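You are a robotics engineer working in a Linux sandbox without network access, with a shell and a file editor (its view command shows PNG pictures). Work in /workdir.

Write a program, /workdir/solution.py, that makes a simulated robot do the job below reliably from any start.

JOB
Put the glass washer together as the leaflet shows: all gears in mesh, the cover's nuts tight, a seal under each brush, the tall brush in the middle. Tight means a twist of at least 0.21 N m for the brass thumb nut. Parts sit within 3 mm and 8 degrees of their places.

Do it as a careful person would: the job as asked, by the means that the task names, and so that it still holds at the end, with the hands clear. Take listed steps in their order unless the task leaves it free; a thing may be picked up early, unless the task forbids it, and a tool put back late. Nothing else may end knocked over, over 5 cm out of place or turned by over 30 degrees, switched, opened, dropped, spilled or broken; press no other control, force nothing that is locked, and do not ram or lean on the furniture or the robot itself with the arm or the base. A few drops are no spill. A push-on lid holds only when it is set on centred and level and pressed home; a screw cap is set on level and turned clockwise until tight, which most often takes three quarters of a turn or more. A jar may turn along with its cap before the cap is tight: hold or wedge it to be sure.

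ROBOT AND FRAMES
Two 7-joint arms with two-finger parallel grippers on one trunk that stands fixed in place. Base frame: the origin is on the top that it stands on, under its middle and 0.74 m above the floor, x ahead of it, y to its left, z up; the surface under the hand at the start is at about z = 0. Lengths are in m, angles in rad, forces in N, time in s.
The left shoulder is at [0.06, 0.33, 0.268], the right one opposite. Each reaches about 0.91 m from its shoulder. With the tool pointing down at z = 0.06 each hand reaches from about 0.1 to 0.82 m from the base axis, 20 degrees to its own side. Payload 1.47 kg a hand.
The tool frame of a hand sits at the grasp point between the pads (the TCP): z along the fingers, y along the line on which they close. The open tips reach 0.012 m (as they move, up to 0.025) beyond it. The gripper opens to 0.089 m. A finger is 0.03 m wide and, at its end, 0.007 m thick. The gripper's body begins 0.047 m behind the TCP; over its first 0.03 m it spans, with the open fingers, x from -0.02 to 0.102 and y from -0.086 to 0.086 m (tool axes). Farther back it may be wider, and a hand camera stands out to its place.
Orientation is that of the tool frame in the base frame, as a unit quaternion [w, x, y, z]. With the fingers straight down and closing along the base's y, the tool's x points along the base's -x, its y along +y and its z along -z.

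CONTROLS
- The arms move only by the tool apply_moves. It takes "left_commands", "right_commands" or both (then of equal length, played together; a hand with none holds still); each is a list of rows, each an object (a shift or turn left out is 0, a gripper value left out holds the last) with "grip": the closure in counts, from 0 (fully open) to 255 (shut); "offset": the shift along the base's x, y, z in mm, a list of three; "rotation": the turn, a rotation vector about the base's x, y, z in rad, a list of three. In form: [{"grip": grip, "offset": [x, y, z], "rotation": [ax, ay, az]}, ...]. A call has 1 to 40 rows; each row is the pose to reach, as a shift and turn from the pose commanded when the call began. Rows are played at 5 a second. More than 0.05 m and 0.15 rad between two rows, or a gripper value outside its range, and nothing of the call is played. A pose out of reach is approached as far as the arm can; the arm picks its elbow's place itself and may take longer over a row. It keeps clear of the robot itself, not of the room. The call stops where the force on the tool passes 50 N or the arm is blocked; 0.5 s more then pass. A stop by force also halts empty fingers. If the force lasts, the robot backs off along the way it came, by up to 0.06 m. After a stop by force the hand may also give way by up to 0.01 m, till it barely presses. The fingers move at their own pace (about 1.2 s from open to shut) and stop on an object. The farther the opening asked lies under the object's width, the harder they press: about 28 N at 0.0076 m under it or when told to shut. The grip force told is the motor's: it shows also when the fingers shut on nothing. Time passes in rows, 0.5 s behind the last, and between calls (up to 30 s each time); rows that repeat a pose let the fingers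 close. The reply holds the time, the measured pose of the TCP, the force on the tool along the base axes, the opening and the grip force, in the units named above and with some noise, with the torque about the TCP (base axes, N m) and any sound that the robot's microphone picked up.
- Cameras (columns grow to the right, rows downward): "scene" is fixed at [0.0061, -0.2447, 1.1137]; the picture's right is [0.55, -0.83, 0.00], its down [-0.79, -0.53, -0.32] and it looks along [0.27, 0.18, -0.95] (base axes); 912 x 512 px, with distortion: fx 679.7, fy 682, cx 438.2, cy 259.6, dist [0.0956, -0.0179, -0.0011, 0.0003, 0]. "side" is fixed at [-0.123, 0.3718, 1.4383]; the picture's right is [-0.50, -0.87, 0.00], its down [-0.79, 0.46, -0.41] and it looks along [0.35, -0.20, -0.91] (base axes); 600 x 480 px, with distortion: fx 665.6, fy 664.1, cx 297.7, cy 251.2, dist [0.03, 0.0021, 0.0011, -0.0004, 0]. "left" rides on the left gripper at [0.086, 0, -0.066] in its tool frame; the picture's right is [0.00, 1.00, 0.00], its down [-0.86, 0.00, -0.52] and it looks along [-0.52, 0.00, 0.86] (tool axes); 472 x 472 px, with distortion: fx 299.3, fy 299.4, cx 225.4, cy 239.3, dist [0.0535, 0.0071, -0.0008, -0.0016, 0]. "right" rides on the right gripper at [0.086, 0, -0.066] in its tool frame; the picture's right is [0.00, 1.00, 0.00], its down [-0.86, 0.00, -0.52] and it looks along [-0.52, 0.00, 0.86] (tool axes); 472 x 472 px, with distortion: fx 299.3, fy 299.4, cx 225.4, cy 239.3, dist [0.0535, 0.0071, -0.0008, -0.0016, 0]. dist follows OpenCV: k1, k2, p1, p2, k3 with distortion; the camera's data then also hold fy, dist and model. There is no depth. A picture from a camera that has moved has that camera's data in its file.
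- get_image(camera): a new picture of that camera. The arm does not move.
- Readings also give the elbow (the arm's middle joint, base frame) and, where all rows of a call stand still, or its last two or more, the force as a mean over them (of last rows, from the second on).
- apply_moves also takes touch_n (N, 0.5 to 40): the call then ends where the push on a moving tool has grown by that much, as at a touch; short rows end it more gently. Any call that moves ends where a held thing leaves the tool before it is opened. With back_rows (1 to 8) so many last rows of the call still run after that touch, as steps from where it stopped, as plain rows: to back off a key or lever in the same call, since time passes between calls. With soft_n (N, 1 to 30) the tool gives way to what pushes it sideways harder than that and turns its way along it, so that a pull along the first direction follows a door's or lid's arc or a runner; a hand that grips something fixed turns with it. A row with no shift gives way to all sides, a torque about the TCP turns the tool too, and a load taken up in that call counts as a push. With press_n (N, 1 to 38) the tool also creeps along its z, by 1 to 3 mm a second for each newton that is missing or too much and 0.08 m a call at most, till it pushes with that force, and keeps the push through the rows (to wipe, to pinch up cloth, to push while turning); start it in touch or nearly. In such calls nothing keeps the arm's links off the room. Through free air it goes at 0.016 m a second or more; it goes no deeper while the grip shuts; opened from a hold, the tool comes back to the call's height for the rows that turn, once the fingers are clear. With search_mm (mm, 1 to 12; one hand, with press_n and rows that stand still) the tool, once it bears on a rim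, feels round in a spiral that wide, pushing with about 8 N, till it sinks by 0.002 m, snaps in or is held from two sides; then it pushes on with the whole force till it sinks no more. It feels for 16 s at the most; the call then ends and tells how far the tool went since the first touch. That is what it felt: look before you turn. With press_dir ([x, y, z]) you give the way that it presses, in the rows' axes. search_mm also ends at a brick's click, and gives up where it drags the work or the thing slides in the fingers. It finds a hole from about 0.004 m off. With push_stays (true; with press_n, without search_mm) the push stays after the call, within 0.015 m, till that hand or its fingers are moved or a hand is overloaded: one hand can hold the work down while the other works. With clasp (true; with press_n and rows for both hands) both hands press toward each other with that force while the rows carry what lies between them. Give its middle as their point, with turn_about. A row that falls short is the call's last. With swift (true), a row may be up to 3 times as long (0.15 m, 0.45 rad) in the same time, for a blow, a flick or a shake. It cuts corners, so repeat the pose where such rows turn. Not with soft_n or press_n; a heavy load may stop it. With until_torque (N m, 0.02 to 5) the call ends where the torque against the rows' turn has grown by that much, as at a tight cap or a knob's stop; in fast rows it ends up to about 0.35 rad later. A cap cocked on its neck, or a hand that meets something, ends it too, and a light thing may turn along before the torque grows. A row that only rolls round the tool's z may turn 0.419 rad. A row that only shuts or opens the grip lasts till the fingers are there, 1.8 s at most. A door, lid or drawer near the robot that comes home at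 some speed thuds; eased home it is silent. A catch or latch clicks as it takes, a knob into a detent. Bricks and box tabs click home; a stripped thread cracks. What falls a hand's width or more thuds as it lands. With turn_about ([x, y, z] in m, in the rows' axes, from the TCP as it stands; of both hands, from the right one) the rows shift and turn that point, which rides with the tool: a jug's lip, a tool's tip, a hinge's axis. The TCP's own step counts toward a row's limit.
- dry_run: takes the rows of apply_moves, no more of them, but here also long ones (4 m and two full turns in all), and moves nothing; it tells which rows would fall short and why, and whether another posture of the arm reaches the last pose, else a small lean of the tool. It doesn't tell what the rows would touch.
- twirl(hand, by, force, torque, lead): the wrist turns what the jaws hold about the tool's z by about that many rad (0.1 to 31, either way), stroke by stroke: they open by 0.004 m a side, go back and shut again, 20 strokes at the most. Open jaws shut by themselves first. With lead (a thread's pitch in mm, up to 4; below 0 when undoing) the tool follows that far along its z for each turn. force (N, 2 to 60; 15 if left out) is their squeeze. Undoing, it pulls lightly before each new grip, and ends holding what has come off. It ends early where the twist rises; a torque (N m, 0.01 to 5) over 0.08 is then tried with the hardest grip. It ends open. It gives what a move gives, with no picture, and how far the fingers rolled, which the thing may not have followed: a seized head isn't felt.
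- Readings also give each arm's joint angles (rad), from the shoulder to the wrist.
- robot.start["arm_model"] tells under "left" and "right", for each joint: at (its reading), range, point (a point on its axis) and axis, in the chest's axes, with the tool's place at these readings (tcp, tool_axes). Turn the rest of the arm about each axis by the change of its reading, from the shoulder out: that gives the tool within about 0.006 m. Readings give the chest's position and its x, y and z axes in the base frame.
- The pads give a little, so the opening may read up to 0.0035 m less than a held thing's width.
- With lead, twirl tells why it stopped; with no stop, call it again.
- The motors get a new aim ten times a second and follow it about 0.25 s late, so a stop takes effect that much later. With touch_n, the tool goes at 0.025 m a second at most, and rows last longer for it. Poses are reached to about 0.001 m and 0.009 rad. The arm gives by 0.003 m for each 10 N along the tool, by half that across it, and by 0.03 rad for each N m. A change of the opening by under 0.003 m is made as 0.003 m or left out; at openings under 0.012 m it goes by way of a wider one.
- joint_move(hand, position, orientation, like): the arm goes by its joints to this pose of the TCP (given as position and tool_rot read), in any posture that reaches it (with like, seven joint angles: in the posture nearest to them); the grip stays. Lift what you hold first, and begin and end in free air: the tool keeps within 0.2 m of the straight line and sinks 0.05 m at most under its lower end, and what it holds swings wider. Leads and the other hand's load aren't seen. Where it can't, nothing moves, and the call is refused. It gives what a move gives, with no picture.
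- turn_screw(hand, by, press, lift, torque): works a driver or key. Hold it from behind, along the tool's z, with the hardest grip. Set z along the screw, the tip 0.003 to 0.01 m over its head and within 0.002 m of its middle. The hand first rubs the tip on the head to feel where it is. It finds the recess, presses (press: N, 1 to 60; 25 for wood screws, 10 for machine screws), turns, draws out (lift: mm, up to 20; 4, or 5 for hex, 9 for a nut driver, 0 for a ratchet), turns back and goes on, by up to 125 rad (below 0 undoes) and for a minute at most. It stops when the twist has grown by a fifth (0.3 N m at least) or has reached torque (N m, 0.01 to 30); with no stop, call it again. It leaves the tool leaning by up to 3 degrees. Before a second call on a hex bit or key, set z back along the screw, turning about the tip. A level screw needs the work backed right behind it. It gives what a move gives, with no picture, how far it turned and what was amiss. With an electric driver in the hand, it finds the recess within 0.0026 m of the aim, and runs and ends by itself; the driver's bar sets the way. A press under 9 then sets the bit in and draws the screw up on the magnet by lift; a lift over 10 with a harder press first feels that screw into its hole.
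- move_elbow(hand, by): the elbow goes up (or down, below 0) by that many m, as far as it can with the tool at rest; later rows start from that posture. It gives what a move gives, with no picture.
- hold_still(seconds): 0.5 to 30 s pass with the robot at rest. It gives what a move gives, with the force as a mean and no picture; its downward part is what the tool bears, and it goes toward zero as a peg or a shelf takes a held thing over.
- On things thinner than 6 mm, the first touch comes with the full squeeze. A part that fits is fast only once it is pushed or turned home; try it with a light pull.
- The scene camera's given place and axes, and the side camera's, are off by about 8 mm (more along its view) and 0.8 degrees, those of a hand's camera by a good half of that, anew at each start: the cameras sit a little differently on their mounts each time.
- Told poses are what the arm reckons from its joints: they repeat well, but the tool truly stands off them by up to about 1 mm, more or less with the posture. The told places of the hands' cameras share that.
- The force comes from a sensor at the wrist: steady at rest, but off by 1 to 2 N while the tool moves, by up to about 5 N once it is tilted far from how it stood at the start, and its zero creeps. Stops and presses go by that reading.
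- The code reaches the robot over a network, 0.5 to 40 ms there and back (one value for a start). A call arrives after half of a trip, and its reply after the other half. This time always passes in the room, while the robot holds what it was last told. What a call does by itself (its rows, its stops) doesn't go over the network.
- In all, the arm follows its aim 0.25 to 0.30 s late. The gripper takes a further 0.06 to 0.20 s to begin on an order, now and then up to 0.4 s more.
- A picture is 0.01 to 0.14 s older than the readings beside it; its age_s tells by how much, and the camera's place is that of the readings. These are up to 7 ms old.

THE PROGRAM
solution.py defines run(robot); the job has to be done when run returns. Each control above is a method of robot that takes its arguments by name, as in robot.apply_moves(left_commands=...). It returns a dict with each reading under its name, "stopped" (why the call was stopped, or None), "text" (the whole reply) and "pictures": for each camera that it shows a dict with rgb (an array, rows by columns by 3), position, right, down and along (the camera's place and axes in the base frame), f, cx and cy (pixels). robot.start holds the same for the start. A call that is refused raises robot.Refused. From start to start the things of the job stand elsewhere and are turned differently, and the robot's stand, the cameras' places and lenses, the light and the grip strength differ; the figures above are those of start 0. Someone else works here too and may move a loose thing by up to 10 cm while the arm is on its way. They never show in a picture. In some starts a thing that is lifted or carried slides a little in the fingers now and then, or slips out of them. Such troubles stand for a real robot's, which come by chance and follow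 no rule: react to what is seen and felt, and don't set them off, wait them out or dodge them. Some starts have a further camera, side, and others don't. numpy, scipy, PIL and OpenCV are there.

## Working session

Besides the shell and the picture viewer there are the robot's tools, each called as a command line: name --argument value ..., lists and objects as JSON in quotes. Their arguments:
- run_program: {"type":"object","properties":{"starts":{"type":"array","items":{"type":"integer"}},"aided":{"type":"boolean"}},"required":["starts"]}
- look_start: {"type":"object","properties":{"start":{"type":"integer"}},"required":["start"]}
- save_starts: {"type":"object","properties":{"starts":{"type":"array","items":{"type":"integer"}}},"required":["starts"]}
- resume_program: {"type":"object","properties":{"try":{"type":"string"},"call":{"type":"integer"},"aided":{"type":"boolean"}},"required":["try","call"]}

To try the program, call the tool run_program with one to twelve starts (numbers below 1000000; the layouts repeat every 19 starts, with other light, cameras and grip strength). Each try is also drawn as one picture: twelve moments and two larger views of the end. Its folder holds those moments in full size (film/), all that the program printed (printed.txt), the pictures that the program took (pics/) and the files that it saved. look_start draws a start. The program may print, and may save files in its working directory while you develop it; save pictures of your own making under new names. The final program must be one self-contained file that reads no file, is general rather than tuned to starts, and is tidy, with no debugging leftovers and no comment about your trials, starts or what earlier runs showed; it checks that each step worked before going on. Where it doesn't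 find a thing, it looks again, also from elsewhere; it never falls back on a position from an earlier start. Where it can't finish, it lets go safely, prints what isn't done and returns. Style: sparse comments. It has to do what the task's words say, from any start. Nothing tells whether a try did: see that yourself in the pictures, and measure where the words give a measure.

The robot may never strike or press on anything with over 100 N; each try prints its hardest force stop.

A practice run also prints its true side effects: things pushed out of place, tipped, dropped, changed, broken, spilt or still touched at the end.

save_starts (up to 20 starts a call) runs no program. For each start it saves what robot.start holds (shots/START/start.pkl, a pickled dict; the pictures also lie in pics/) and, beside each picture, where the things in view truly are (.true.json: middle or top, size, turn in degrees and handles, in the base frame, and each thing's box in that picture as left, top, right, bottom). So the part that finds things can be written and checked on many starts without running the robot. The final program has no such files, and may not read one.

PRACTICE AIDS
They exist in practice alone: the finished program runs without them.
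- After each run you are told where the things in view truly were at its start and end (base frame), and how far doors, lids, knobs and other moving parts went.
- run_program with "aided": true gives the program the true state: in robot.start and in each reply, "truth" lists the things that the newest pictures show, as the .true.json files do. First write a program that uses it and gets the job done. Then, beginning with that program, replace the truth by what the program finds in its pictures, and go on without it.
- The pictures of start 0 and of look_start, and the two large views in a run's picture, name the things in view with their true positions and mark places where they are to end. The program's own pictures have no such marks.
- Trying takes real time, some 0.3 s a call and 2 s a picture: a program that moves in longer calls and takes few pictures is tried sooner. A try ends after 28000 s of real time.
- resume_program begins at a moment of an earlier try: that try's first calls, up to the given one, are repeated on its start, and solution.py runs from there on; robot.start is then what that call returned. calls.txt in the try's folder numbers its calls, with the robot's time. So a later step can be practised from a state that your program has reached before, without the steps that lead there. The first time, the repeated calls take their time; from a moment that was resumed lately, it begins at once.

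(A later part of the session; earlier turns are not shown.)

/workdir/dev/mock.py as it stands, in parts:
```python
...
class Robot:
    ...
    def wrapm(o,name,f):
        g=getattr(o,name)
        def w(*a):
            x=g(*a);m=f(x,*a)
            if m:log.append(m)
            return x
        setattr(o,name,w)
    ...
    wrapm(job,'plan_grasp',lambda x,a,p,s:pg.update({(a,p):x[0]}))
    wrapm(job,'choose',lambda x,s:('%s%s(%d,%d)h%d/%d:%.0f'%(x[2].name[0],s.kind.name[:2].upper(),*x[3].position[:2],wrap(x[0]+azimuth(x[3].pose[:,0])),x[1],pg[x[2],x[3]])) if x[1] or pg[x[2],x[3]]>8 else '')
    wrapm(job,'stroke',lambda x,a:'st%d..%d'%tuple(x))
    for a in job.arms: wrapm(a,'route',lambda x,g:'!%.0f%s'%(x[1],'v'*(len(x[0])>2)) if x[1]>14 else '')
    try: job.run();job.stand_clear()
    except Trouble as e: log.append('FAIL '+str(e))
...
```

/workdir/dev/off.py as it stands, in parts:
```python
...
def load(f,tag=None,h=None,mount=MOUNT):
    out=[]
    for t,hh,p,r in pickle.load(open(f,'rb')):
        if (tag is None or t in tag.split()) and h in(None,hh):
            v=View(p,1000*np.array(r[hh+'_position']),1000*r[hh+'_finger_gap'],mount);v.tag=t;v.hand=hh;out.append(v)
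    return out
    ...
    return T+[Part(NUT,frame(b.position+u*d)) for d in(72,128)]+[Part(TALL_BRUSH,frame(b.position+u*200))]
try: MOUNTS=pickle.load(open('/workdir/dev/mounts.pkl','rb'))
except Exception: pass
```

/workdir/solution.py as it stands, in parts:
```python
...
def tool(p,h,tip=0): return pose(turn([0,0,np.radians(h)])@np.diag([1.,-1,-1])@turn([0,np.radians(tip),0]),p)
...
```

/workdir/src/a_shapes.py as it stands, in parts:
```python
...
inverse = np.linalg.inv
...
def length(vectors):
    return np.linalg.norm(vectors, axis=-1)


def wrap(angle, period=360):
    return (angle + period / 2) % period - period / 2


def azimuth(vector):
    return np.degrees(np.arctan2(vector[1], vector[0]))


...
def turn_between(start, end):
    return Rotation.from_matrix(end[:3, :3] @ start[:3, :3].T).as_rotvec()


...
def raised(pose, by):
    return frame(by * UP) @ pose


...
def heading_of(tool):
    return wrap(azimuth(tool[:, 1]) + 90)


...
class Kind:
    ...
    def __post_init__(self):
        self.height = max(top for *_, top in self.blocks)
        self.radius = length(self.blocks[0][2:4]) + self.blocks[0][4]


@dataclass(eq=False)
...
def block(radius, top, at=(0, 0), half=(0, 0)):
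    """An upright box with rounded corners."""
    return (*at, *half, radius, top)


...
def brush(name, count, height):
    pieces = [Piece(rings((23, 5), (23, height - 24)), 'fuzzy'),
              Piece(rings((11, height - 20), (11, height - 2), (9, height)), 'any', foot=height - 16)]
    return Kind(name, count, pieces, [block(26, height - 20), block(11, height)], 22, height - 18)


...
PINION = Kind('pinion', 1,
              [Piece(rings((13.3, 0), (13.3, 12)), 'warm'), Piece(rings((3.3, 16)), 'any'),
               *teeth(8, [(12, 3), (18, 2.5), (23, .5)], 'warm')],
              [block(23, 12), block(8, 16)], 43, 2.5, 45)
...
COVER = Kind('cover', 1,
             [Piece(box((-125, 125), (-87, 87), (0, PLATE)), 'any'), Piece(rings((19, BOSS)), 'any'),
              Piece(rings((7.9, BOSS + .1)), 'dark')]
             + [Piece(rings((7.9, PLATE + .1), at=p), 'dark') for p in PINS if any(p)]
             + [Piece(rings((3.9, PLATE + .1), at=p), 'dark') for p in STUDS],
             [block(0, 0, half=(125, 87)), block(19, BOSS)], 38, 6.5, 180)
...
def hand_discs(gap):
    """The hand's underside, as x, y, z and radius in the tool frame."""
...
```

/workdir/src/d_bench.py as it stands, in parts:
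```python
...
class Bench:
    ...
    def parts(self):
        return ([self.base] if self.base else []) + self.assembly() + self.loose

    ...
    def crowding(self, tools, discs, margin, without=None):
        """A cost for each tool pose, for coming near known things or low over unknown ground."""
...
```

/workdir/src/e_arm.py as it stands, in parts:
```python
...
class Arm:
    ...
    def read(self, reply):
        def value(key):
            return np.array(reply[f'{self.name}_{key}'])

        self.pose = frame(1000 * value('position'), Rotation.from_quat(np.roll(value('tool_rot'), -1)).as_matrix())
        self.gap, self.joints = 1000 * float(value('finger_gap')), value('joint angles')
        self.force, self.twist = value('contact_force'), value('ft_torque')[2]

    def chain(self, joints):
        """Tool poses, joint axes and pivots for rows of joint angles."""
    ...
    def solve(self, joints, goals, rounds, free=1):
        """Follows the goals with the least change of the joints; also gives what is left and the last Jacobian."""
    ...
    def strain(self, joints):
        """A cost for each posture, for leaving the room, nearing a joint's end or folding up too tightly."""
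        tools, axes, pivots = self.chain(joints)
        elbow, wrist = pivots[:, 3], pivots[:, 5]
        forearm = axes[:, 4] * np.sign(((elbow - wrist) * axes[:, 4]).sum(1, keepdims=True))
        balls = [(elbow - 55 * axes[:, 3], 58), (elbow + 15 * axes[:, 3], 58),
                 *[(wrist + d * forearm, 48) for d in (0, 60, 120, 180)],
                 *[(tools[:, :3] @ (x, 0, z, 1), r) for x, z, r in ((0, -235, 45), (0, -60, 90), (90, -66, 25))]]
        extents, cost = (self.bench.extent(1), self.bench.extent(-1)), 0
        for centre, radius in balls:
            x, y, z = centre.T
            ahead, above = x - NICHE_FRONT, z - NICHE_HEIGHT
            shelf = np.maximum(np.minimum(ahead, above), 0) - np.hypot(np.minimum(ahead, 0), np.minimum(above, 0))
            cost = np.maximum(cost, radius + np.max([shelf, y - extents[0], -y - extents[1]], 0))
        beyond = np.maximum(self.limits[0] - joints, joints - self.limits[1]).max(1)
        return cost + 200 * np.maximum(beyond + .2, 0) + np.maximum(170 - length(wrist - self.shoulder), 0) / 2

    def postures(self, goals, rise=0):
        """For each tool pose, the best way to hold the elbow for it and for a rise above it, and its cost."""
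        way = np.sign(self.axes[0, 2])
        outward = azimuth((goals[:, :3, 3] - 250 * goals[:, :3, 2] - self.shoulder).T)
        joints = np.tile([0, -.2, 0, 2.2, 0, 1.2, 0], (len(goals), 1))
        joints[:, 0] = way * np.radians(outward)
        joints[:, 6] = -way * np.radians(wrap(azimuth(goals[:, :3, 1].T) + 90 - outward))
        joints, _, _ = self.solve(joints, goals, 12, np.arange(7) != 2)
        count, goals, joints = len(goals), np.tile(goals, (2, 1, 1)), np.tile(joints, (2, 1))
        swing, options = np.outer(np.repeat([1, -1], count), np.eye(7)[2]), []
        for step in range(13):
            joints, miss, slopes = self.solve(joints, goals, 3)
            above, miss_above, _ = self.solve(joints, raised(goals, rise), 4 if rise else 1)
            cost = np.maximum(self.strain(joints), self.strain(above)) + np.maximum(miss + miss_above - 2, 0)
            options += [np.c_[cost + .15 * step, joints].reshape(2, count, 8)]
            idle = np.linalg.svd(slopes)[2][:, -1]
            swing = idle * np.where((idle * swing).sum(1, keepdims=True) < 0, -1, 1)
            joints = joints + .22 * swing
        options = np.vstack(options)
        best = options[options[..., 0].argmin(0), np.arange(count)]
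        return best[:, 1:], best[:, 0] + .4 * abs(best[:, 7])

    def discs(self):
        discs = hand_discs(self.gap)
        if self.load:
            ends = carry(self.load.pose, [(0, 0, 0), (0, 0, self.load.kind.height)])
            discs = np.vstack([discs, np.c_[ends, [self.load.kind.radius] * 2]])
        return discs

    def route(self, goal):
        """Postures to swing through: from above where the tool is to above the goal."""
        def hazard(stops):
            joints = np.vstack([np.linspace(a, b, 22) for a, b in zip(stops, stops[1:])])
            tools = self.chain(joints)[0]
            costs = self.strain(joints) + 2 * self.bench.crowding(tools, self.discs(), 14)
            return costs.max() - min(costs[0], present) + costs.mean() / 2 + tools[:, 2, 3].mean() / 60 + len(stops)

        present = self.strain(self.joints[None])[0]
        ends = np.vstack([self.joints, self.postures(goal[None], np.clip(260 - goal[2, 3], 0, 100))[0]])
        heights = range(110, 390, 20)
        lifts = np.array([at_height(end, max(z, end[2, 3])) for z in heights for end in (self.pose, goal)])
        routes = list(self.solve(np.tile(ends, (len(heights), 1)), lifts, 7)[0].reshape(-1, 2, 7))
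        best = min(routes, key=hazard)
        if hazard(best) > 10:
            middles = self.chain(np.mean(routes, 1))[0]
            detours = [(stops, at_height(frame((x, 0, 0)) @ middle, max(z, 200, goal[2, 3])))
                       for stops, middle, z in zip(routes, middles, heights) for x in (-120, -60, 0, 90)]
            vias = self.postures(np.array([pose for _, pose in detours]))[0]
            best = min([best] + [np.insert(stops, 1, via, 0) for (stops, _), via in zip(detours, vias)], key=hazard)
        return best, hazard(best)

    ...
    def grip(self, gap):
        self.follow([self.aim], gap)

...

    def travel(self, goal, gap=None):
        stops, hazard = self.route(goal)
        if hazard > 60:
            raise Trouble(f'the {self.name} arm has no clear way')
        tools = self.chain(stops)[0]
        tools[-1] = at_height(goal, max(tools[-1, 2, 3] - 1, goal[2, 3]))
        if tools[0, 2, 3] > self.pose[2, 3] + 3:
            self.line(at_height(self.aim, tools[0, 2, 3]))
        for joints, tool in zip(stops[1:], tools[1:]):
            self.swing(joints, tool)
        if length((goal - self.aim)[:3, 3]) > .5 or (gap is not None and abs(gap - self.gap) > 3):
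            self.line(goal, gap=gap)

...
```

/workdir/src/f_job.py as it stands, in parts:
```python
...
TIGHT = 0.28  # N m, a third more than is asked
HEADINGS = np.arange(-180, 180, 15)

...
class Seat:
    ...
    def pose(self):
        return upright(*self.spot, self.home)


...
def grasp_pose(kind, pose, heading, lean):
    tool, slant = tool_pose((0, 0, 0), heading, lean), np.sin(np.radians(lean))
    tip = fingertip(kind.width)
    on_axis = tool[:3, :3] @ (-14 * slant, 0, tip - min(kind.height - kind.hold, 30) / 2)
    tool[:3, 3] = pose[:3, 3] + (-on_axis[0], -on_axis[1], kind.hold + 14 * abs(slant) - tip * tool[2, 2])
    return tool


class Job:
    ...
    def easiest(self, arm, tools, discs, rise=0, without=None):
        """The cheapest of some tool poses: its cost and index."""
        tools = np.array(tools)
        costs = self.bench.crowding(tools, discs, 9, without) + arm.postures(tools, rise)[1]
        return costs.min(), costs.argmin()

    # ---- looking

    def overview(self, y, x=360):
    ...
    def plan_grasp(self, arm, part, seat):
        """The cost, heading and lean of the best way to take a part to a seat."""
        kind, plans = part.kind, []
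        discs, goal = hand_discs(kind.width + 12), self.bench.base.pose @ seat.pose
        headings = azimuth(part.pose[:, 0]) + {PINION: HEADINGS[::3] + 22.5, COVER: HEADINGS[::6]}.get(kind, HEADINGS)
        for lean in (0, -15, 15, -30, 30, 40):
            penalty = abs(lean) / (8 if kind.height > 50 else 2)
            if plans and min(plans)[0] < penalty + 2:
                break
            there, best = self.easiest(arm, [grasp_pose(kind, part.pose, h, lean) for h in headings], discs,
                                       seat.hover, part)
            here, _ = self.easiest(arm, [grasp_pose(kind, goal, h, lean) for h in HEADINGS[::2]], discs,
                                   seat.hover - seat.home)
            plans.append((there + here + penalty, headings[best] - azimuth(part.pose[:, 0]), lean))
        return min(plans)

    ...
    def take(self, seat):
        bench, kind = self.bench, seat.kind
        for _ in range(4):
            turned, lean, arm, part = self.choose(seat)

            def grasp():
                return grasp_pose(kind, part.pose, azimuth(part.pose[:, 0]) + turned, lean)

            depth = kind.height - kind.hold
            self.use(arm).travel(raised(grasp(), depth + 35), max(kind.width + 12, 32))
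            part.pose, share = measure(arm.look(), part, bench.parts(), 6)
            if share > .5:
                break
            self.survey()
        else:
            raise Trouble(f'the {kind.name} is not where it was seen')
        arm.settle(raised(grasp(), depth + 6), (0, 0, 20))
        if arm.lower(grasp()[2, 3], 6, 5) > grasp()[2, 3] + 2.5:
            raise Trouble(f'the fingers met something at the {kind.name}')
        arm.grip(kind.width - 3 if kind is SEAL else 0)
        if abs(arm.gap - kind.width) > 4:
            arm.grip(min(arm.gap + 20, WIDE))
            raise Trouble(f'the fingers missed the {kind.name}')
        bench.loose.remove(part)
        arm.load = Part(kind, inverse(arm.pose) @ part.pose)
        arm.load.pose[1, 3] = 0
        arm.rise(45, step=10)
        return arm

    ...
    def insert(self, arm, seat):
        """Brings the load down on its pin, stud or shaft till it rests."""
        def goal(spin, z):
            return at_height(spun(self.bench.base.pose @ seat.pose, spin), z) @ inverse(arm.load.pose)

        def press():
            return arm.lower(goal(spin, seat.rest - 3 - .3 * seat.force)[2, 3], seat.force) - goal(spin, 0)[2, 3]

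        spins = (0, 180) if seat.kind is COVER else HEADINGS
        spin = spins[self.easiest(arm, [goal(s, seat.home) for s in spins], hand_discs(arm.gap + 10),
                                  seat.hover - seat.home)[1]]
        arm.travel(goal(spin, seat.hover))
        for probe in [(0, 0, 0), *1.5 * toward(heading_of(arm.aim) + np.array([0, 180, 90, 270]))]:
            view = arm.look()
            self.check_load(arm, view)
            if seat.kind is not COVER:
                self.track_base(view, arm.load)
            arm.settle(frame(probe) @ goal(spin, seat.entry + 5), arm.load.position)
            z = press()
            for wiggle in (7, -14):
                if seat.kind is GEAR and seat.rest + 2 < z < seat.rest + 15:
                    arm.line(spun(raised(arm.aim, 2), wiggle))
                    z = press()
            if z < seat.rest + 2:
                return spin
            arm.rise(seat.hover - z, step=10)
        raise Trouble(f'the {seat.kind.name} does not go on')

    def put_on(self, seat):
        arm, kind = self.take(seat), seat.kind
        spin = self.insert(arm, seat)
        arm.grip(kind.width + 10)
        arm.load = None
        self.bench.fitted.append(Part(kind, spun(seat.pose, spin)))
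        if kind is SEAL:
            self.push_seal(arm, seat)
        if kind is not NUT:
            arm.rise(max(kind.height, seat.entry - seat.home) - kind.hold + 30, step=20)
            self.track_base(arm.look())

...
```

```bash
cd /workdir && python - <<'E'
s=open('src/f_job.py').read()
s=s.replace("(8 if kind.height > 50 else 2)","(8 if kind.height > 50 else 1)")
s=s.replace("HEADINGS = np.arange(-180, 180, 15)","HEADINGS = np.arange(-180, 180, 5)")
s=s.replace("{PINION: HEADINGS[::3] + 22.5, COVER: HEADINGS[::6]}","{PINION: HEADINGS[::9] + 22.5, COVER: HEADINGS[::18]}")
s=s.replace('''        costs = self.bench.crowding(tools, discs, 9, without) + arm.postures(tools, rise)[1]
        return costs.min(), costs.argmin()
''','''        costs = self.bench.crowding(tools, discs, 9, without)
        short = [group[costs[group].argmin()] for group in np.array_split(np.arange(len(tools)), min(len(tools), 12))]
        costs = costs[short] + arm.postures(tools[short], [rise])[1]
        return costs.min(), short[costs.argmin()]
''')
s=s.replace('''            here, _ = self.easiest(arm, [grasp_pose(kind, goal, h, lean) for h in HEADINGS[::2]], discs,
                                   seat.hover - seat.home)''','''            here, _ = self.easiest(arm, [grasp_pose(kind, goal, h, lean) for h in HEADINGS],
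                                   hand_discs(kind.width + 8), seat.hover - seat.home)''')
s=s.replace("hand_discs(arm.gap + 10)","hand_discs(arm.gap + 8)").replace("arm.grip(kind.width + 10)","arm.grip(kind.width + 8)")
s=s.replace("max(kind.width + 12, 32))","max(kind.width + 12, 32), depth + 35)")
s=s.replace("arm.travel(goal(spin, seat.hover))","arm.travel(goal(spin, seat.hover), dip=seat.hover - seat.home)")
open('src/f_job.py','w').write(s)
s=open('src/e_arm.py').read()
s=s.replace('''    def postures(self, goals, rise=0):
        """For each tool pose, the best way to hold the elbow for it and for a rise above it, and its cost."""''','''    def postures(self, goals, rises=()):
        """For each tool pose, the best way to hold the elbow for it and for rises from it, and its cost."""''')
s=s.replace('''            above, miss_above, _ = self.solve(joints, raised(goals, rise), 4 if rise else 1)
            cost = np.maximum(self.strain(joints), self.strain(above)) + np.maximum(miss + miss_above - 2, 0)
            options += [np.c_[cost + .15 * step, joints].reshape(2, count, 8)]
''','''            reached = [(joints, miss)] + [self.solve(joints, raised(goals, rise), 4)[:2] for rise in rises]
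            cost = np.max([self.strain(angles) + np.maximum(short - 1, 0) for angles, short in reached], 0)
            options += [np.c_[cost + .4 * step, joints].reshape(2, count, 8)]
''')
s=s.replace("for leaving the room, nearing a joint's end or folding up too tightly","for leaving the room or nearing a joint's end")
s=s.replace(" + 200 * np.maximum(beyond + .2, 0) + np.maximum(170 - length(wrist - self.shoulder), 0) / 2"," + 200 * np.maximum(beyond + .15, 0)")
s=s.replace("def route(self, goal):","def route(self, goal, dip):").replace("np.clip(260 - goal[2, 3], 0, 100))[0]])","(-dip, np.clip(240 - goal[2, 3], 0, 80)))[0]])")
s=s.replace('''    def travel(self, goal, gap=None):
        stops, hazard = self.route(goal)''','''    def travel(self, goal, gap=None, dip=0):
        """Goes to a pose, in a posture from which the tool can sink by the dip."""
        stops, hazard = self.route(goal, dip)''')
open('src/e_arm.py','w').write(s)
s=open('src/a_shapes.py').read()
s=s.replace("block(26, height - 20)","block(25, height - 20)")
open('src/a_shapes.py','w').write(s)
s=open('dev/mock.py').read()
s=s.replace("lambda x,g:'!","lambda x,*g:'!").replace("if x[1] or pg[x[2],x[3]]>8 else","if (x[1] and s.kind.height<50) or pg[x[2],x[3]]>9+6*(s.kind is PINION) else")
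open('dev/mock.py','w').write(s)
E
cat > src/z_debug.py <<'E'


# ======== development only
import pickle, sys, time, traceback
np.set_printoptions(precision=2, suppress=True, linewidth=250)
_L = open('log.txt', 'w'); _V = []; _T0 = time.time(); _S = {'n': 0, 't': 0}
def _log(*a): print(*a, file=_L, flush=True)
def _where(): return '/'.join(f.name for f in traceback.extract_stack()[:-2] if f.name in Job.__dict__ and f.name not in ('run', 'persist') or f.name in ('travel', 'settle', 'lower', 'grip', 'roll', 'rise'))
def _lean(T): return np.degrees(np.arcsin(T[2, 0]))
def _hook(owner, name, after):
    f = owner[name] if isinstance(owner, dict) else getattr(owner, name)
    def g(*a, **k):
        x = f(*a, **k); after(x, *a, **k); return x
    owner.__setitem__(name, g) if isinstance(owner, dict) else setattr(owner, name, g)
def _read(x, arm, r):
    if not hasattr(arm, 'aim'): return
    _S['n'] += 1; _S['t'] = r['time']
    ex = {k: v for k, v in r.items() if k not in arm.robot.start and 'allow' not in k and 'mean' not in k and 'stopped' not in k}
    _log(f"{_S['n']} {r['time']:.1f} ({time.time() - _T0:.0f}) {arm.name[0]} {_where()}", arm.pose[:3, 3].round(1), f'h{heading_of(arm.pose):.1f}/{_lean(arm.pose):.1f} gap {arm.gap:.1f} g', r[arm.name + '_grip_force'], 'F', arm.force, f'M {arm.twist:.3f}', 'q', arm.joints, f'st {arm.strain(arm.joints[None])[0]:.0f}', (r['stopped'] or '')[:130], ex or '')
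_hook(Arm, 'read', _read)
def _pk(p): return p and (p.kind.name, p.pose.copy())
def _look(v, arm):
    _S['n'] += 1; b = arm.bench; v.n = _S['n']
    _V.append(dict(n=v.n, hand=arm.name, tag=_where(), position=v.tool[:3, 3].copy(), gap=v.gap, mount=v.mount, parts=[_pk(p) for p in b.parts()], load=_pk(arm.load), fitted=[_pk(p) for p in b.fitted], trays=b.trays))
_hook(Arm, 'look', _look)
def _measure(x, view, part, others, slack, riders=()):
    if 'find' not in [f.name for f in traceback.extract_stack()]:
        _log(f'  MEASURE {view.n} {part.kind.name} slack {slack}', x[0][:3, 3], 'moved', (x[0] - part.pose)[:2, 3], f'{wrap(azimuth(x[0][:, 0]) - azimuth(part.pose[:, 0])):.2f} share {x[1]:.2f}')
_hook(globals(), 'measure', _measure)
_hook(globals(), 'measure_held', lambda x, v, k, g: _log(f'  HELD {v.n} {k.name}', (x[0] - g)[:3, 3], 1000 * turn_between(g, x[0]), f'share {x[1]:.2f}'))
_hook(globals(), 'calibrate', lambda x, v, b=None: _log('  MOUNT', (inverse(MOUNT) @ x[0])[:3, 3], 1000 * turn_between(np.eye(4), inverse(MOUNT) @ x[0])))
_hook(Job, 'take_stock', lambda x, j, v: _log('  STOCK', x, ' '.join('%s(%d,%d,%d)' % (p.kind.name[:2], *p.position) for p in j.bench.loose)))
_hook(Arm, 'route', lambda x, a, g, d: _log(f'  ROUTE hazard {x[1]:.1f} stops {len(x[0])}', x[0][-1]))
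_hook(Job, 'plan_grasp', lambda x, j, a, p, s: _log('  PLAN', a.name, p.kind.name, p.position, np.array(x)))
_run = run
_print = print
def print(*a, **k):
    _print(*a, **k)
    if 'file' not in k: _print('PRINT', *a, file=_L, flush=True)
def run(robot):
    try: _run(robot)
    finally:
        pickle.dump(_V, open('views.pkl', 'wb')); print(f"sim {_S['t']:.0f} s, real {time.time() - _T0:.0f} s, cpu {time.process_time():.0f} s")
E
cat > dev/build.py <<'E'
import glob,sys
files=sorted(glob.glob('/workdir/src/[a-y]_*.py'))+([] if 'final' in sys.argv else ['/workdir/src/z_debug.py'])+[a for a in sys.argv[1:] if a.endswith('.py')]
s=''.join(open(f).read() for f in files);compile(s,'solution.py','exec');open('/workdir/solution.py','w').write(s);print(len(s.splitlines()),'lines')
E
cd dev && export OMP_NUM_THREADS=1 OPENBLAS_NUM_THREADS=1; (python mock.py 0 3 4 5 7 >/tmp/m1 & python mock.py 10 13 14 15 16 > /tmp/m2; wait; cat /tmp/m1 /tmp/m2 | grep -v Trying); python build.py; df -h /workdir | tail -1; ls ../runs/009_start4/pics | head -8
```

```text
0 15s [501. 525.] 663 610 (0, 'l', '-', array([367., 135., 301.]), array([ 0.7, -0.7, -0. ,  2.5, -0.3,  1. ,  0.9])) st110..-110 st110..-110 rSE(388,-402)h58/15:18
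3 15s [511. 522.] 746 503 (32, 'r', '-', array([ 432., -167.,  275.]), array([ 1.4, -0.4, -0.9,  2.1, -0.3,  1.3, -2.4])) st110..-110 st110..-110 rSE(460,-281)h64/15:17
4 14s [490. 559.] 593 663 (3, 'l', 'short brush', array([361., 107., 282.]), array([ 0.7, -0.1, -0. ,  2. , -0.1,  1.5, -0.2])) st110..-110 st110..-110 rSE(336,-456)h179/0:9
5 14s [497. 602.] 530 702 (68, 'r', '-', array([ 437., -468.,  290.]), array([-1.1, -0.3,  0.7,  2.1,  0.2,  1.3,  2.6])) !17v st110..-110 st110..-110 rSE(416,-253)h-38/0:14
7 13s [490. 583.] 691 557 (93, 'r', '-', array([ 550., -331.,  230.]), array([ 1.8, -0.6, -1.5,  1.9, -0.7,  1.3, -2.7])) !17v st110..-110 st110..-110 rSE(448,-343)h-177/0:15 !66v !66 !66 !66 !66 FAIL the right arm has no clear way
10 14s [538. 546.] 686 551 (0, 'r', 'gear', array([ 189., -232.,   83.]), array([-0. , -0.9,  0.8,  3. ,  0.6,  1.2, -0.4])) rPI(279,-326)h66/0:16 st50..-110 st110..-110 rSE(348,-344)h178/0:17
13 15s [576. 502.] 751 507 (0, 'l', '-', array([367., 135., 301.]), array([ 0.7, -0.7, -0. ,  2.5, -0.3,  1. ,  0.9])) rPI(272,-279)h69/0:16 st110..-110 st110..-110 rSE(342,-293)h177/0:15
14 13s [542. 488.] 793 490 (0, 'l', '-', array([367., 135., 301.]), array([ 0.7, -0.7, -0. ,  2.5, -0.3,  1. ,  0.9])) !14v st110..-110 st110..-110 rSE(349,-251)h179/0:9 rSE(350,-31)h-50/0:15
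15 15s [514. 575.] 640 601 (0, 'l', 'short brush', array([166., 419., 125.]), array([-0.1, -1.1, -0.5,  3. , -0.4,  1.4,  0.2])) !17v st110..-110 st50..-70 !22 rSE(360,-383)h-176/0:9
16 14s [534. 548.] 534 706 (1, 'r', 'seal', array([ 401., -281.,  169.]), array([ 0.1, -0.4, -0. ,  2.6,  0. ,  0.9, -2.9])) !18v st110..-110 st110..-110 rSE(399,-501)h179/0:9 rSE(400,-281)h174/0:11
1205 lines
/dev/vda        252G  2.0G   80G   3% /
000_left.json
000_left.png
000_right.json
000_right.png
000_scene.json
000_scene.png
000_side.json
000_side.png
```

```bash
cd /workdir/dev && cat > /tmp/dbg.py <<'E'
import sys;sys.path.insert(0,'/workdir/dev');sys.argv=['x','7']
src=open('/workdir/dev/mock.py').read().replace("    try: job.run()","""    def show(x,g,d):
        if x[1]>40:
            a=job.busy;J=np.vstack([np.linspace(p,q,8) for p,q in zip(x[0],x[0][1:])]);T=a.chain(J)[0]
            print(np.c_[T[:,:3,3],T[:,:3,2],J,a.strain(J),job.bench.crowding(T,a.discs(),14)].round(1),a.load.pose);sys.exit()
    wrapm(job.arms[1],'route',show)
    try: job.run()""")
exec(src)
E
python /tmp/dbg.py
```

```text
[[ 448.7 -343.1  110.    -0.     0.    -1.     1.2   -0.2   -1.2    2.5   -0.3    0.7    3.3   80.1    0. ]
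 [ 453.4 -321.8  127.4    0.    -0.    -1.     1.1   -0.2   -1.1    2.5   -0.3    0.8    3.    25.5    0. ]
 [ 455.9 -300.4  144.1    0.    -0.    -1.     1.    -0.2   -0.9    2.5   -0.3    0.8    2.8    0.     0. ]
 [ 456.  -278.8  159.5    0.1   -0.    -1.     0.9   -0.2   -0.7    2.5   -0.2    0.8    2.5    0.     0. ]
 [ 453.8 -257.   173.1    0.1   -0.    -1.     0.7   -0.2   -0.5    2.4   -0.2    0.9    2.2    0.     0. ]
 [ 449.4 -235.1  184.7    0.1   -0.    -1.     0.6   -0.2   -0.4    2.4   -0.2    0.9    1.9    0.     0. ]
 [ 442.9 -213.3  193.7    0.1   -0.1   -1.     0.5   -0.2   -0.2    2.4   -0.2    0.9    1.7    0.     0. ]
 [ 434.3 -191.6  200.     0.1   -0.1   -1.     0.4   -0.2    0.     2.4   -0.1    0.9    1.4    0.     0. ]
 [ 434.3 -191.6  200.     0.1   -0.1   -1.     0.4   -0.2    0.     2.4   -0.1    0.9    1.4    0.     0. ]
 [ 439.6 -164.7  201.4    0.1   -0.1   -1.     0.5   -0.2   -0.     2.3   -0.1    0.9    1.1    0.     0. ]
 [ 443.  -137.   201.9    0.1   -0.    -1.     0.5   -0.1   -0.     2.3   -0.1    1.     0.8    0.     0. ]
 [ 444.6 -108.5  201.6    0.1   -0.    -1.     0.5   -0.1   -0.     2.2   -0.1    1.     0.6    0.     0. ]
 [ 444.1  -79.3  200.4    0.    -0.    -1.     0.6   -0.    -0.     2.2   -0.1    1.     0.3    0.     0. ]
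 [ 441.6  -49.7  198.4    0.    -0.    -1.     0.6    0.    -0.     2.1   -0.     1.    -0.     0.     0. ]
 [ 436.8  -19.8  195.6    0.    -0.    -1.     0.7    0.1   -0.     2.    -0.     1.    -0.3    0.     0. ]
 [ 429.8   10.1  192.     0.    -0.    -1.     0.7    0.1   -0.     2.     0.     1.    -0.6    0.     0. ]] [[-1.    0.   -0.    0.  ]
 [ 0.    1.   -0.    0.  ]
 [ 0.   -0.   -1.   26.99]
 [ 0.    0.    0.    1.  ]]
```

```bash
cd /workdir && python - <<'E'
s=open('src/f_job.py').read()
s=s.replace("hand_discs(kind.width + 12)","hand_discs(kind.opening)").replace("max(kind.width + 12, 32)","kind.opening").replace("crowding(tools, discs, 9, without)","crowding(tools, discs, 7, without)")
open('src/f_job.py','w').write(s)
s=open('src/a_shapes.py').read()
s=s.replace('''self.blocks[0][4]
''','''self.blocks[0][4]
        self.opening = max(self.width + 9, 34)
''')
open('src/a_shapes.py','w').write(s)
s=open('src/e_arm.py').read()
s=s.replace("range(110, 390, 20)","range(70, 390, 20)").replace("best[:, 0] + .4 * abs(best[:, 7])","best[:, 0] + best[:, 7] ** 2 / 3")
open('src/e_arm.py','w').write(s)
E
cd dev && export OMP_NUM_THREADS=1 OPENBLAS_NUM_THREADS=1; (python mock.py 0 3 5 7 >/tmp/m1 & python mock.py 10 13 14 15 > /tmp/m2; wait; cat /tmp/m1 /tmp/m2 | grep -v Trying | sed 's/(\([0-9]*\), .*]))/\1/'); python build.py
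```

```text
0 15s [501. 525.] 663 610 0 st110..-110 st110..-110 rSE(388,-402)h178/0:16
3 16s [511. 522.] 746 503 32 st110..-110 st110..-110 rSE(460,-281)h59/15:16
5 14s [497. 602.] 530 702 68 !17v st110..-110 st110..-110 rSE(416,-253)h-38/0:10
7 17s [490. 583.] 691 557 93 !17v st110..-110 st110..-110 rSE(448,-343)h-177/0:11
10 15s [538. 546.] 686 551 0 st60..-110 st110..-110 rSE(348,-344)h178/0:14
13 15s [576. 502.] 751 507 0 st110..-110 st110..-110 rSE(342,-293)h177/0:11
14 13s [542. 488.] 793 490 0 !14v st110..-110 st110..-110 rSE(350,-31)h-50/0:11
15 15s [514. 575.] 640 601 0 !17v st110..-110 st0..-110 !14
1206 lines
```

```bash
cd /workdir && python dev/build.py && ls src runs | tr '\n' ' '
```

```text
1206 lines
runs: 002_start6 003_start0 004_start0 005_start0 006_start0 007_start0 008_start0 008_start1 008_start2 008_start3 009_start10 009_start11 009_start14 009_start15 009_start16 009_start3 009_start4 009_start5 009_start6 009_start7 009_start8 009_start9  src: a_shapes.py b_vision.py c_find.py d_bench.py e_arm.py f_job.py z_debug.py 
```

```bash
cd /workdir && wc -l src/*.py && cat src/a_shapes.py
```

```text
  229 src/a_shapes.py
  208 src/b_vision.py
  132 src/c_find.py
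   47 src/d_bench.py
  196 src/e_arm.py
  351 src/f_job.py
   43 src/z_debug.py
 1206 total
"""Puts the glass washer together. Lengths are in mm, headings and leans in degrees."""
from dataclasses import dataclass
from itertools import product

import cv2
import numpy as np
from scipy.spatial.transform import Rotation

inverse = np.linalg.inv
UP = np.array([0.0, 0.0, 1.0])


class Trouble(Exception):
    """A step did not work."""


# ---------------------------------------------------------------- geometry

def length(vectors):
    return np.linalg.norm(vectors, axis=-1)


def wrap(angle, period=360):
    return (angle + period / 2) % period - period / 2


def azimuth(vector):
    return np.degrees(np.arctan2(vector[1], vector[0]))


def toward(heading):
    a = np.radians(heading)
    return np.stack([np.cos(a), np.sin(a), 0 * a], -1)


def turn(vector):
    return cv2.Rodrigues(np.array(vector, float))[0]


def turn_between(start, end):
    return Rotation.from_matrix(end[:3, :3] @ start[:3, :3].T).as_rotvec()


def frame(position=(0, 0, 0), rotation=np.eye(3)):
    pose = np.eye(4)
    pose[:3, :3], pose[:3, 3] = rotation, position
    return pose


def upright(x, y, z=0, yaw=0):
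    return frame((x, y, z), turn(np.radians(yaw) * UP))


def nudge(change):
    """A small shift in mm and turn in mrad."""
    return frame(change[:3], turn(np.array(change[3:6]) / 1000))


def nudged(pose, change):
    return frame(pose[:3, 3] + change[:3], nudge(change)[:3, :3] @ pose[:3, :3])


def raised(pose, by):
    return frame(by * UP) @ pose


def at_height(pose, z):
    return raised(pose, z - pose[2, 3])


def spun(pose, by):
    return frame(pose[:3, 3], turn(np.radians(by) * UP) @ pose[:3, :3])


def carry(pose, points):
    return np.asarray(points) @ pose[:3, :3].T + pose[:3, 3]


def apart(a, b):
    return length(a[:2, 3] - b[:2, 3])


def tool_pose(position, heading, lean=0):
    """The camera sits toward the heading; a positive lean swings the fingers that way."""
    down = turn(np.radians(heading) * UP) @ np.diag([1.0, -1.0, -1.0])
    return frame(position, down @ turn([0, np.radians(lean), 0]))


def heading_of(tool):
    return wrap(azimuth(tool[:, 1]) + 90)


# ---------------------------------------------------------------- the parts

@dataclass(eq=False)
class Piece:
    """A convex bit of a part, and how its outline stands out in a picture."""
    points: np.ndarray
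    contrast: str = None
    level: float = None     # higher pieces hide lower ones
    foot: float = -np.inf   # the outline counts from this height up

    def __post_init__(self):
        if self.level is None:
            self.level = self.points[:, 2].max()


@dataclass(eq=False)
class Kind:
    name: str
    count: int
    pieces: list
    blocks: list       # the room that it takes up
    width: float = 0   # between the pads
    hold: float = 0    # height of the fingertips over its underside
    period: float = 0  # turn that maps it onto itself, 0 if it is round

    def __post_init__(self):
        self.height = max(top for *_, top in self.blocks)
        self.radius = length(self.blocks[0][2:4]) + self.blocks[0][4]
        self.opening = max(self.width + 9, 34)


@dataclass(eq=False)
class Part:
    kind: Kind
    pose: np.ndarray

    @property
    def position(self):
        return self.pose[:3, 3]


def rings(*profile, at=(0, 0), n=24):
    around = toward(np.arange(n) * 360 / n)
    return np.vstack([radius * around + (*at, z) for radius, z in profile])


def box(xs, ys, zs):
    return np.array(list(product(xs, ys, zs)), float)


def teeth(count, flank, contrast):
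    tooth = [(r, side * w, z) for r, w in flank for side in (-1, 1) for z in (2.2, 9.8)]
    tooth = np.vstack([tooth, box((flank[0][0], flank[-1][0] - 1), (-.4, .4), (0, 12))])
    return [Piece(carry(upright(0, 0, 0, k * 360 / count), tooth), contrast) for k in range(count)]


def block(radius, top, at=(0, 0), half=(0, 0)):
    """An upright box with rounded corners."""
    return (*at, *half, radius, top)


def rim(w, h, radius, top):
    return [block(radius, top, at, half) for s in (-1, 1) for at, half in (((s * w, 0), (0, h)), ((0, s * h), (w, 0)))]


def brush(name, count, height):
    pieces = [Piece(rings((23, 5), (23, height - 24)), 'fuzzy'),
              Piece(rings((11, height - 20), (11, height - 2), (9, height)), 'any', foot=height - 16)]
    return Kind(name, count, pieces, [block(25, height - 20), block(11, height)], 22, height - 18)


PITCH = 40.85
PINS = [(PITCH, PITCH), (0, 0), (-PITCH, PITCH), (-PITCH, -PITCH), (PITCH, -PITCH)]
DRIVE_PIN = (89.0, PITCH)
STUDS = [(-102.85, 0), (102.85, 0)]
TRAY_TOP, FLOOR, RIM, PIN_TOP, DRIVE_PIN_TOP, STUD_TOP, SHAFT_TOP = 5, 50, 68, 80.5, 66.5, 88, 135
PLATE, BOSS, THREAD = 4.7, 20.7, 1.3

BASE = Kind('base', 1,
            [Piece(box((-124.6, 124.6), (-86.7, 86.7), [RIM]), 'dark'),
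             Piece(box((-124.6, 124.6), (-86.7, 86.7), (0, RIM))),
             Piece(rings((2.9, DRIVE_PIN_TOP - 1.3), (1.9, DRIVE_PIN_TOP), at=DRIVE_PIN), 'glint', RIM + 1)]
            + [Piece(rings((4, PIN_TOP - 2), (2.5, PIN_TOP), at=p), 'glint') for p in PINS]
            + [Piece(rings((3, 72), (3, STUD_TOP - 1), (2, STUD_TOP), at=p), 'any', foot=74) for p in STUDS],
            [block(0, FLOOR - 10, half=(124, 86)), *rim(122, 84, 2.6, RIM)]
            + [block(4, PIN_TOP, p) for p in PINS] + [block(5, STUD_TOP, p) for p in STUDS], period=360)
PINION = Kind('pinion', 1,
              [Piece(rings((13.3, 0), (13.3, 12)), 'warm'), Piece(rings((3.3, 16)), 'any'),
               *teeth(8, [(12, 3), (18, 2.5), (23, .5)], 'warm')],
              [block(23, 12), block(8, 16)], 43, 2.5, 45)
GEAR = Kind('gear', 5,
            [Piece(rings((23.4, 0), (23.4, 12)), 'any'), Piece(rings((7, 12), (7, 83), (5, 85)), 'any', foot=50),
             *teeth(12, [(22, 3.9), (30, 2.7), (33, .9)], 'any')],
            [block(33, 12), block(7, 85)], 14, 50, 30)
COVER = Kind('cover', 1,
             [Piece(box((-125, 125), (-87, 87), (0, PLATE)), 'any'), Piece(rings((19, BOSS)), 'any'),
              Piece(rings((7.9, BOSS + .1)), 'dark')]
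             + [Piece(rings((7.9, PLATE + .1), at=p), 'dark') for p in PINS if any(p)]
             + [Piece(rings((3.9, PLATE + .1), at=p), 'dark') for p in STUDS],
             [block(0, 0, half=(125, 87)), block(19, BOSS)], 38, 6.5, 180)
NUT = Kind('nut', 2, [Piece(rings((13.8, 4), (13.8, 15.3)), 'warm'), Piece(rings((4.15, 15.4)), 'dark')],
           [block(14, 15.3)], 28, 4)
SEAL = Kind('seal', 5, [Piece(rings((12.5, 0), (12.5, 10)), 'warm')], [block(12.5, 10)], 25, 2)
SHORT_BRUSH = brush('short brush', 4, 110)
TALL_BRUSH = brush('tall brush', 1, 150)


def fingertip(gap):
    """How far the fingers reach beyond the TCP at this opening."""
    return np.sqrt(55 ** 2 - (gap / 2 - 9) ** 2) - 29.9


def finger_pieces(gap):
    tip, half = fingertip(gap), gap / 2

    def plate(width, ys, end):
        return np.vstack([box((-width, width), ys, (tip - 50, end - 2)), box((2 - width, width - 2), ys, [end])])

    knuckle = np.vstack([box((-10, 17), (half + 2, half + 17), [tip - 40]),
                         box((-10, 17), (half + 1, half + 50), [tip - 68]),
                         box([20], (4 + half / 3, 60), [-50])])
    one = [Piece(plate(15.07, (half + .12, half + 2), tip - .98), 'dark', 1000),
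           Piece(plate(15.54, (half + 2, half + 7.07), tip - .13), 'dark', 1000),
           Piece(box((-10, 11), (half + 4, half + 13.5), (tip - 50, tip - 10.5)), None, 1001),
           Piece(knuckle, None, 1001)]
    return one + [Piece(piece.points * (1, -1, 1), piece.contrast, piece.level) for piece in one]


def hand_discs(gap):
    """The hand's underside, as x, y, z and radius in the tool frame."""
    tip, half = fingertip(gap), gap / 2
    one = [(x, half + 3.5, tip, 3.5) for x in (-12, -6, 0, 6, 12)]
    one += [(x, half + y, tip - z, 6) for x in (-7, 7)
            for y, z in ((7, 11), (7, 25), (10, 40), (19, 48), (30, 56), (41, 64))]
    one += [(x, y, -47, 12) for x in (-12, 12) for y in (13, 40)] + [(0, 20, z, 38) for z in (-90, -140)]
    one += [(x, 0, z, 14) for x, z in ((45, -70), (64, -60), (80, -47), (92, -47), (92, -85))]
    return np.vstack([one, np.multiply(one, (1, -1, 1, 1))])
```

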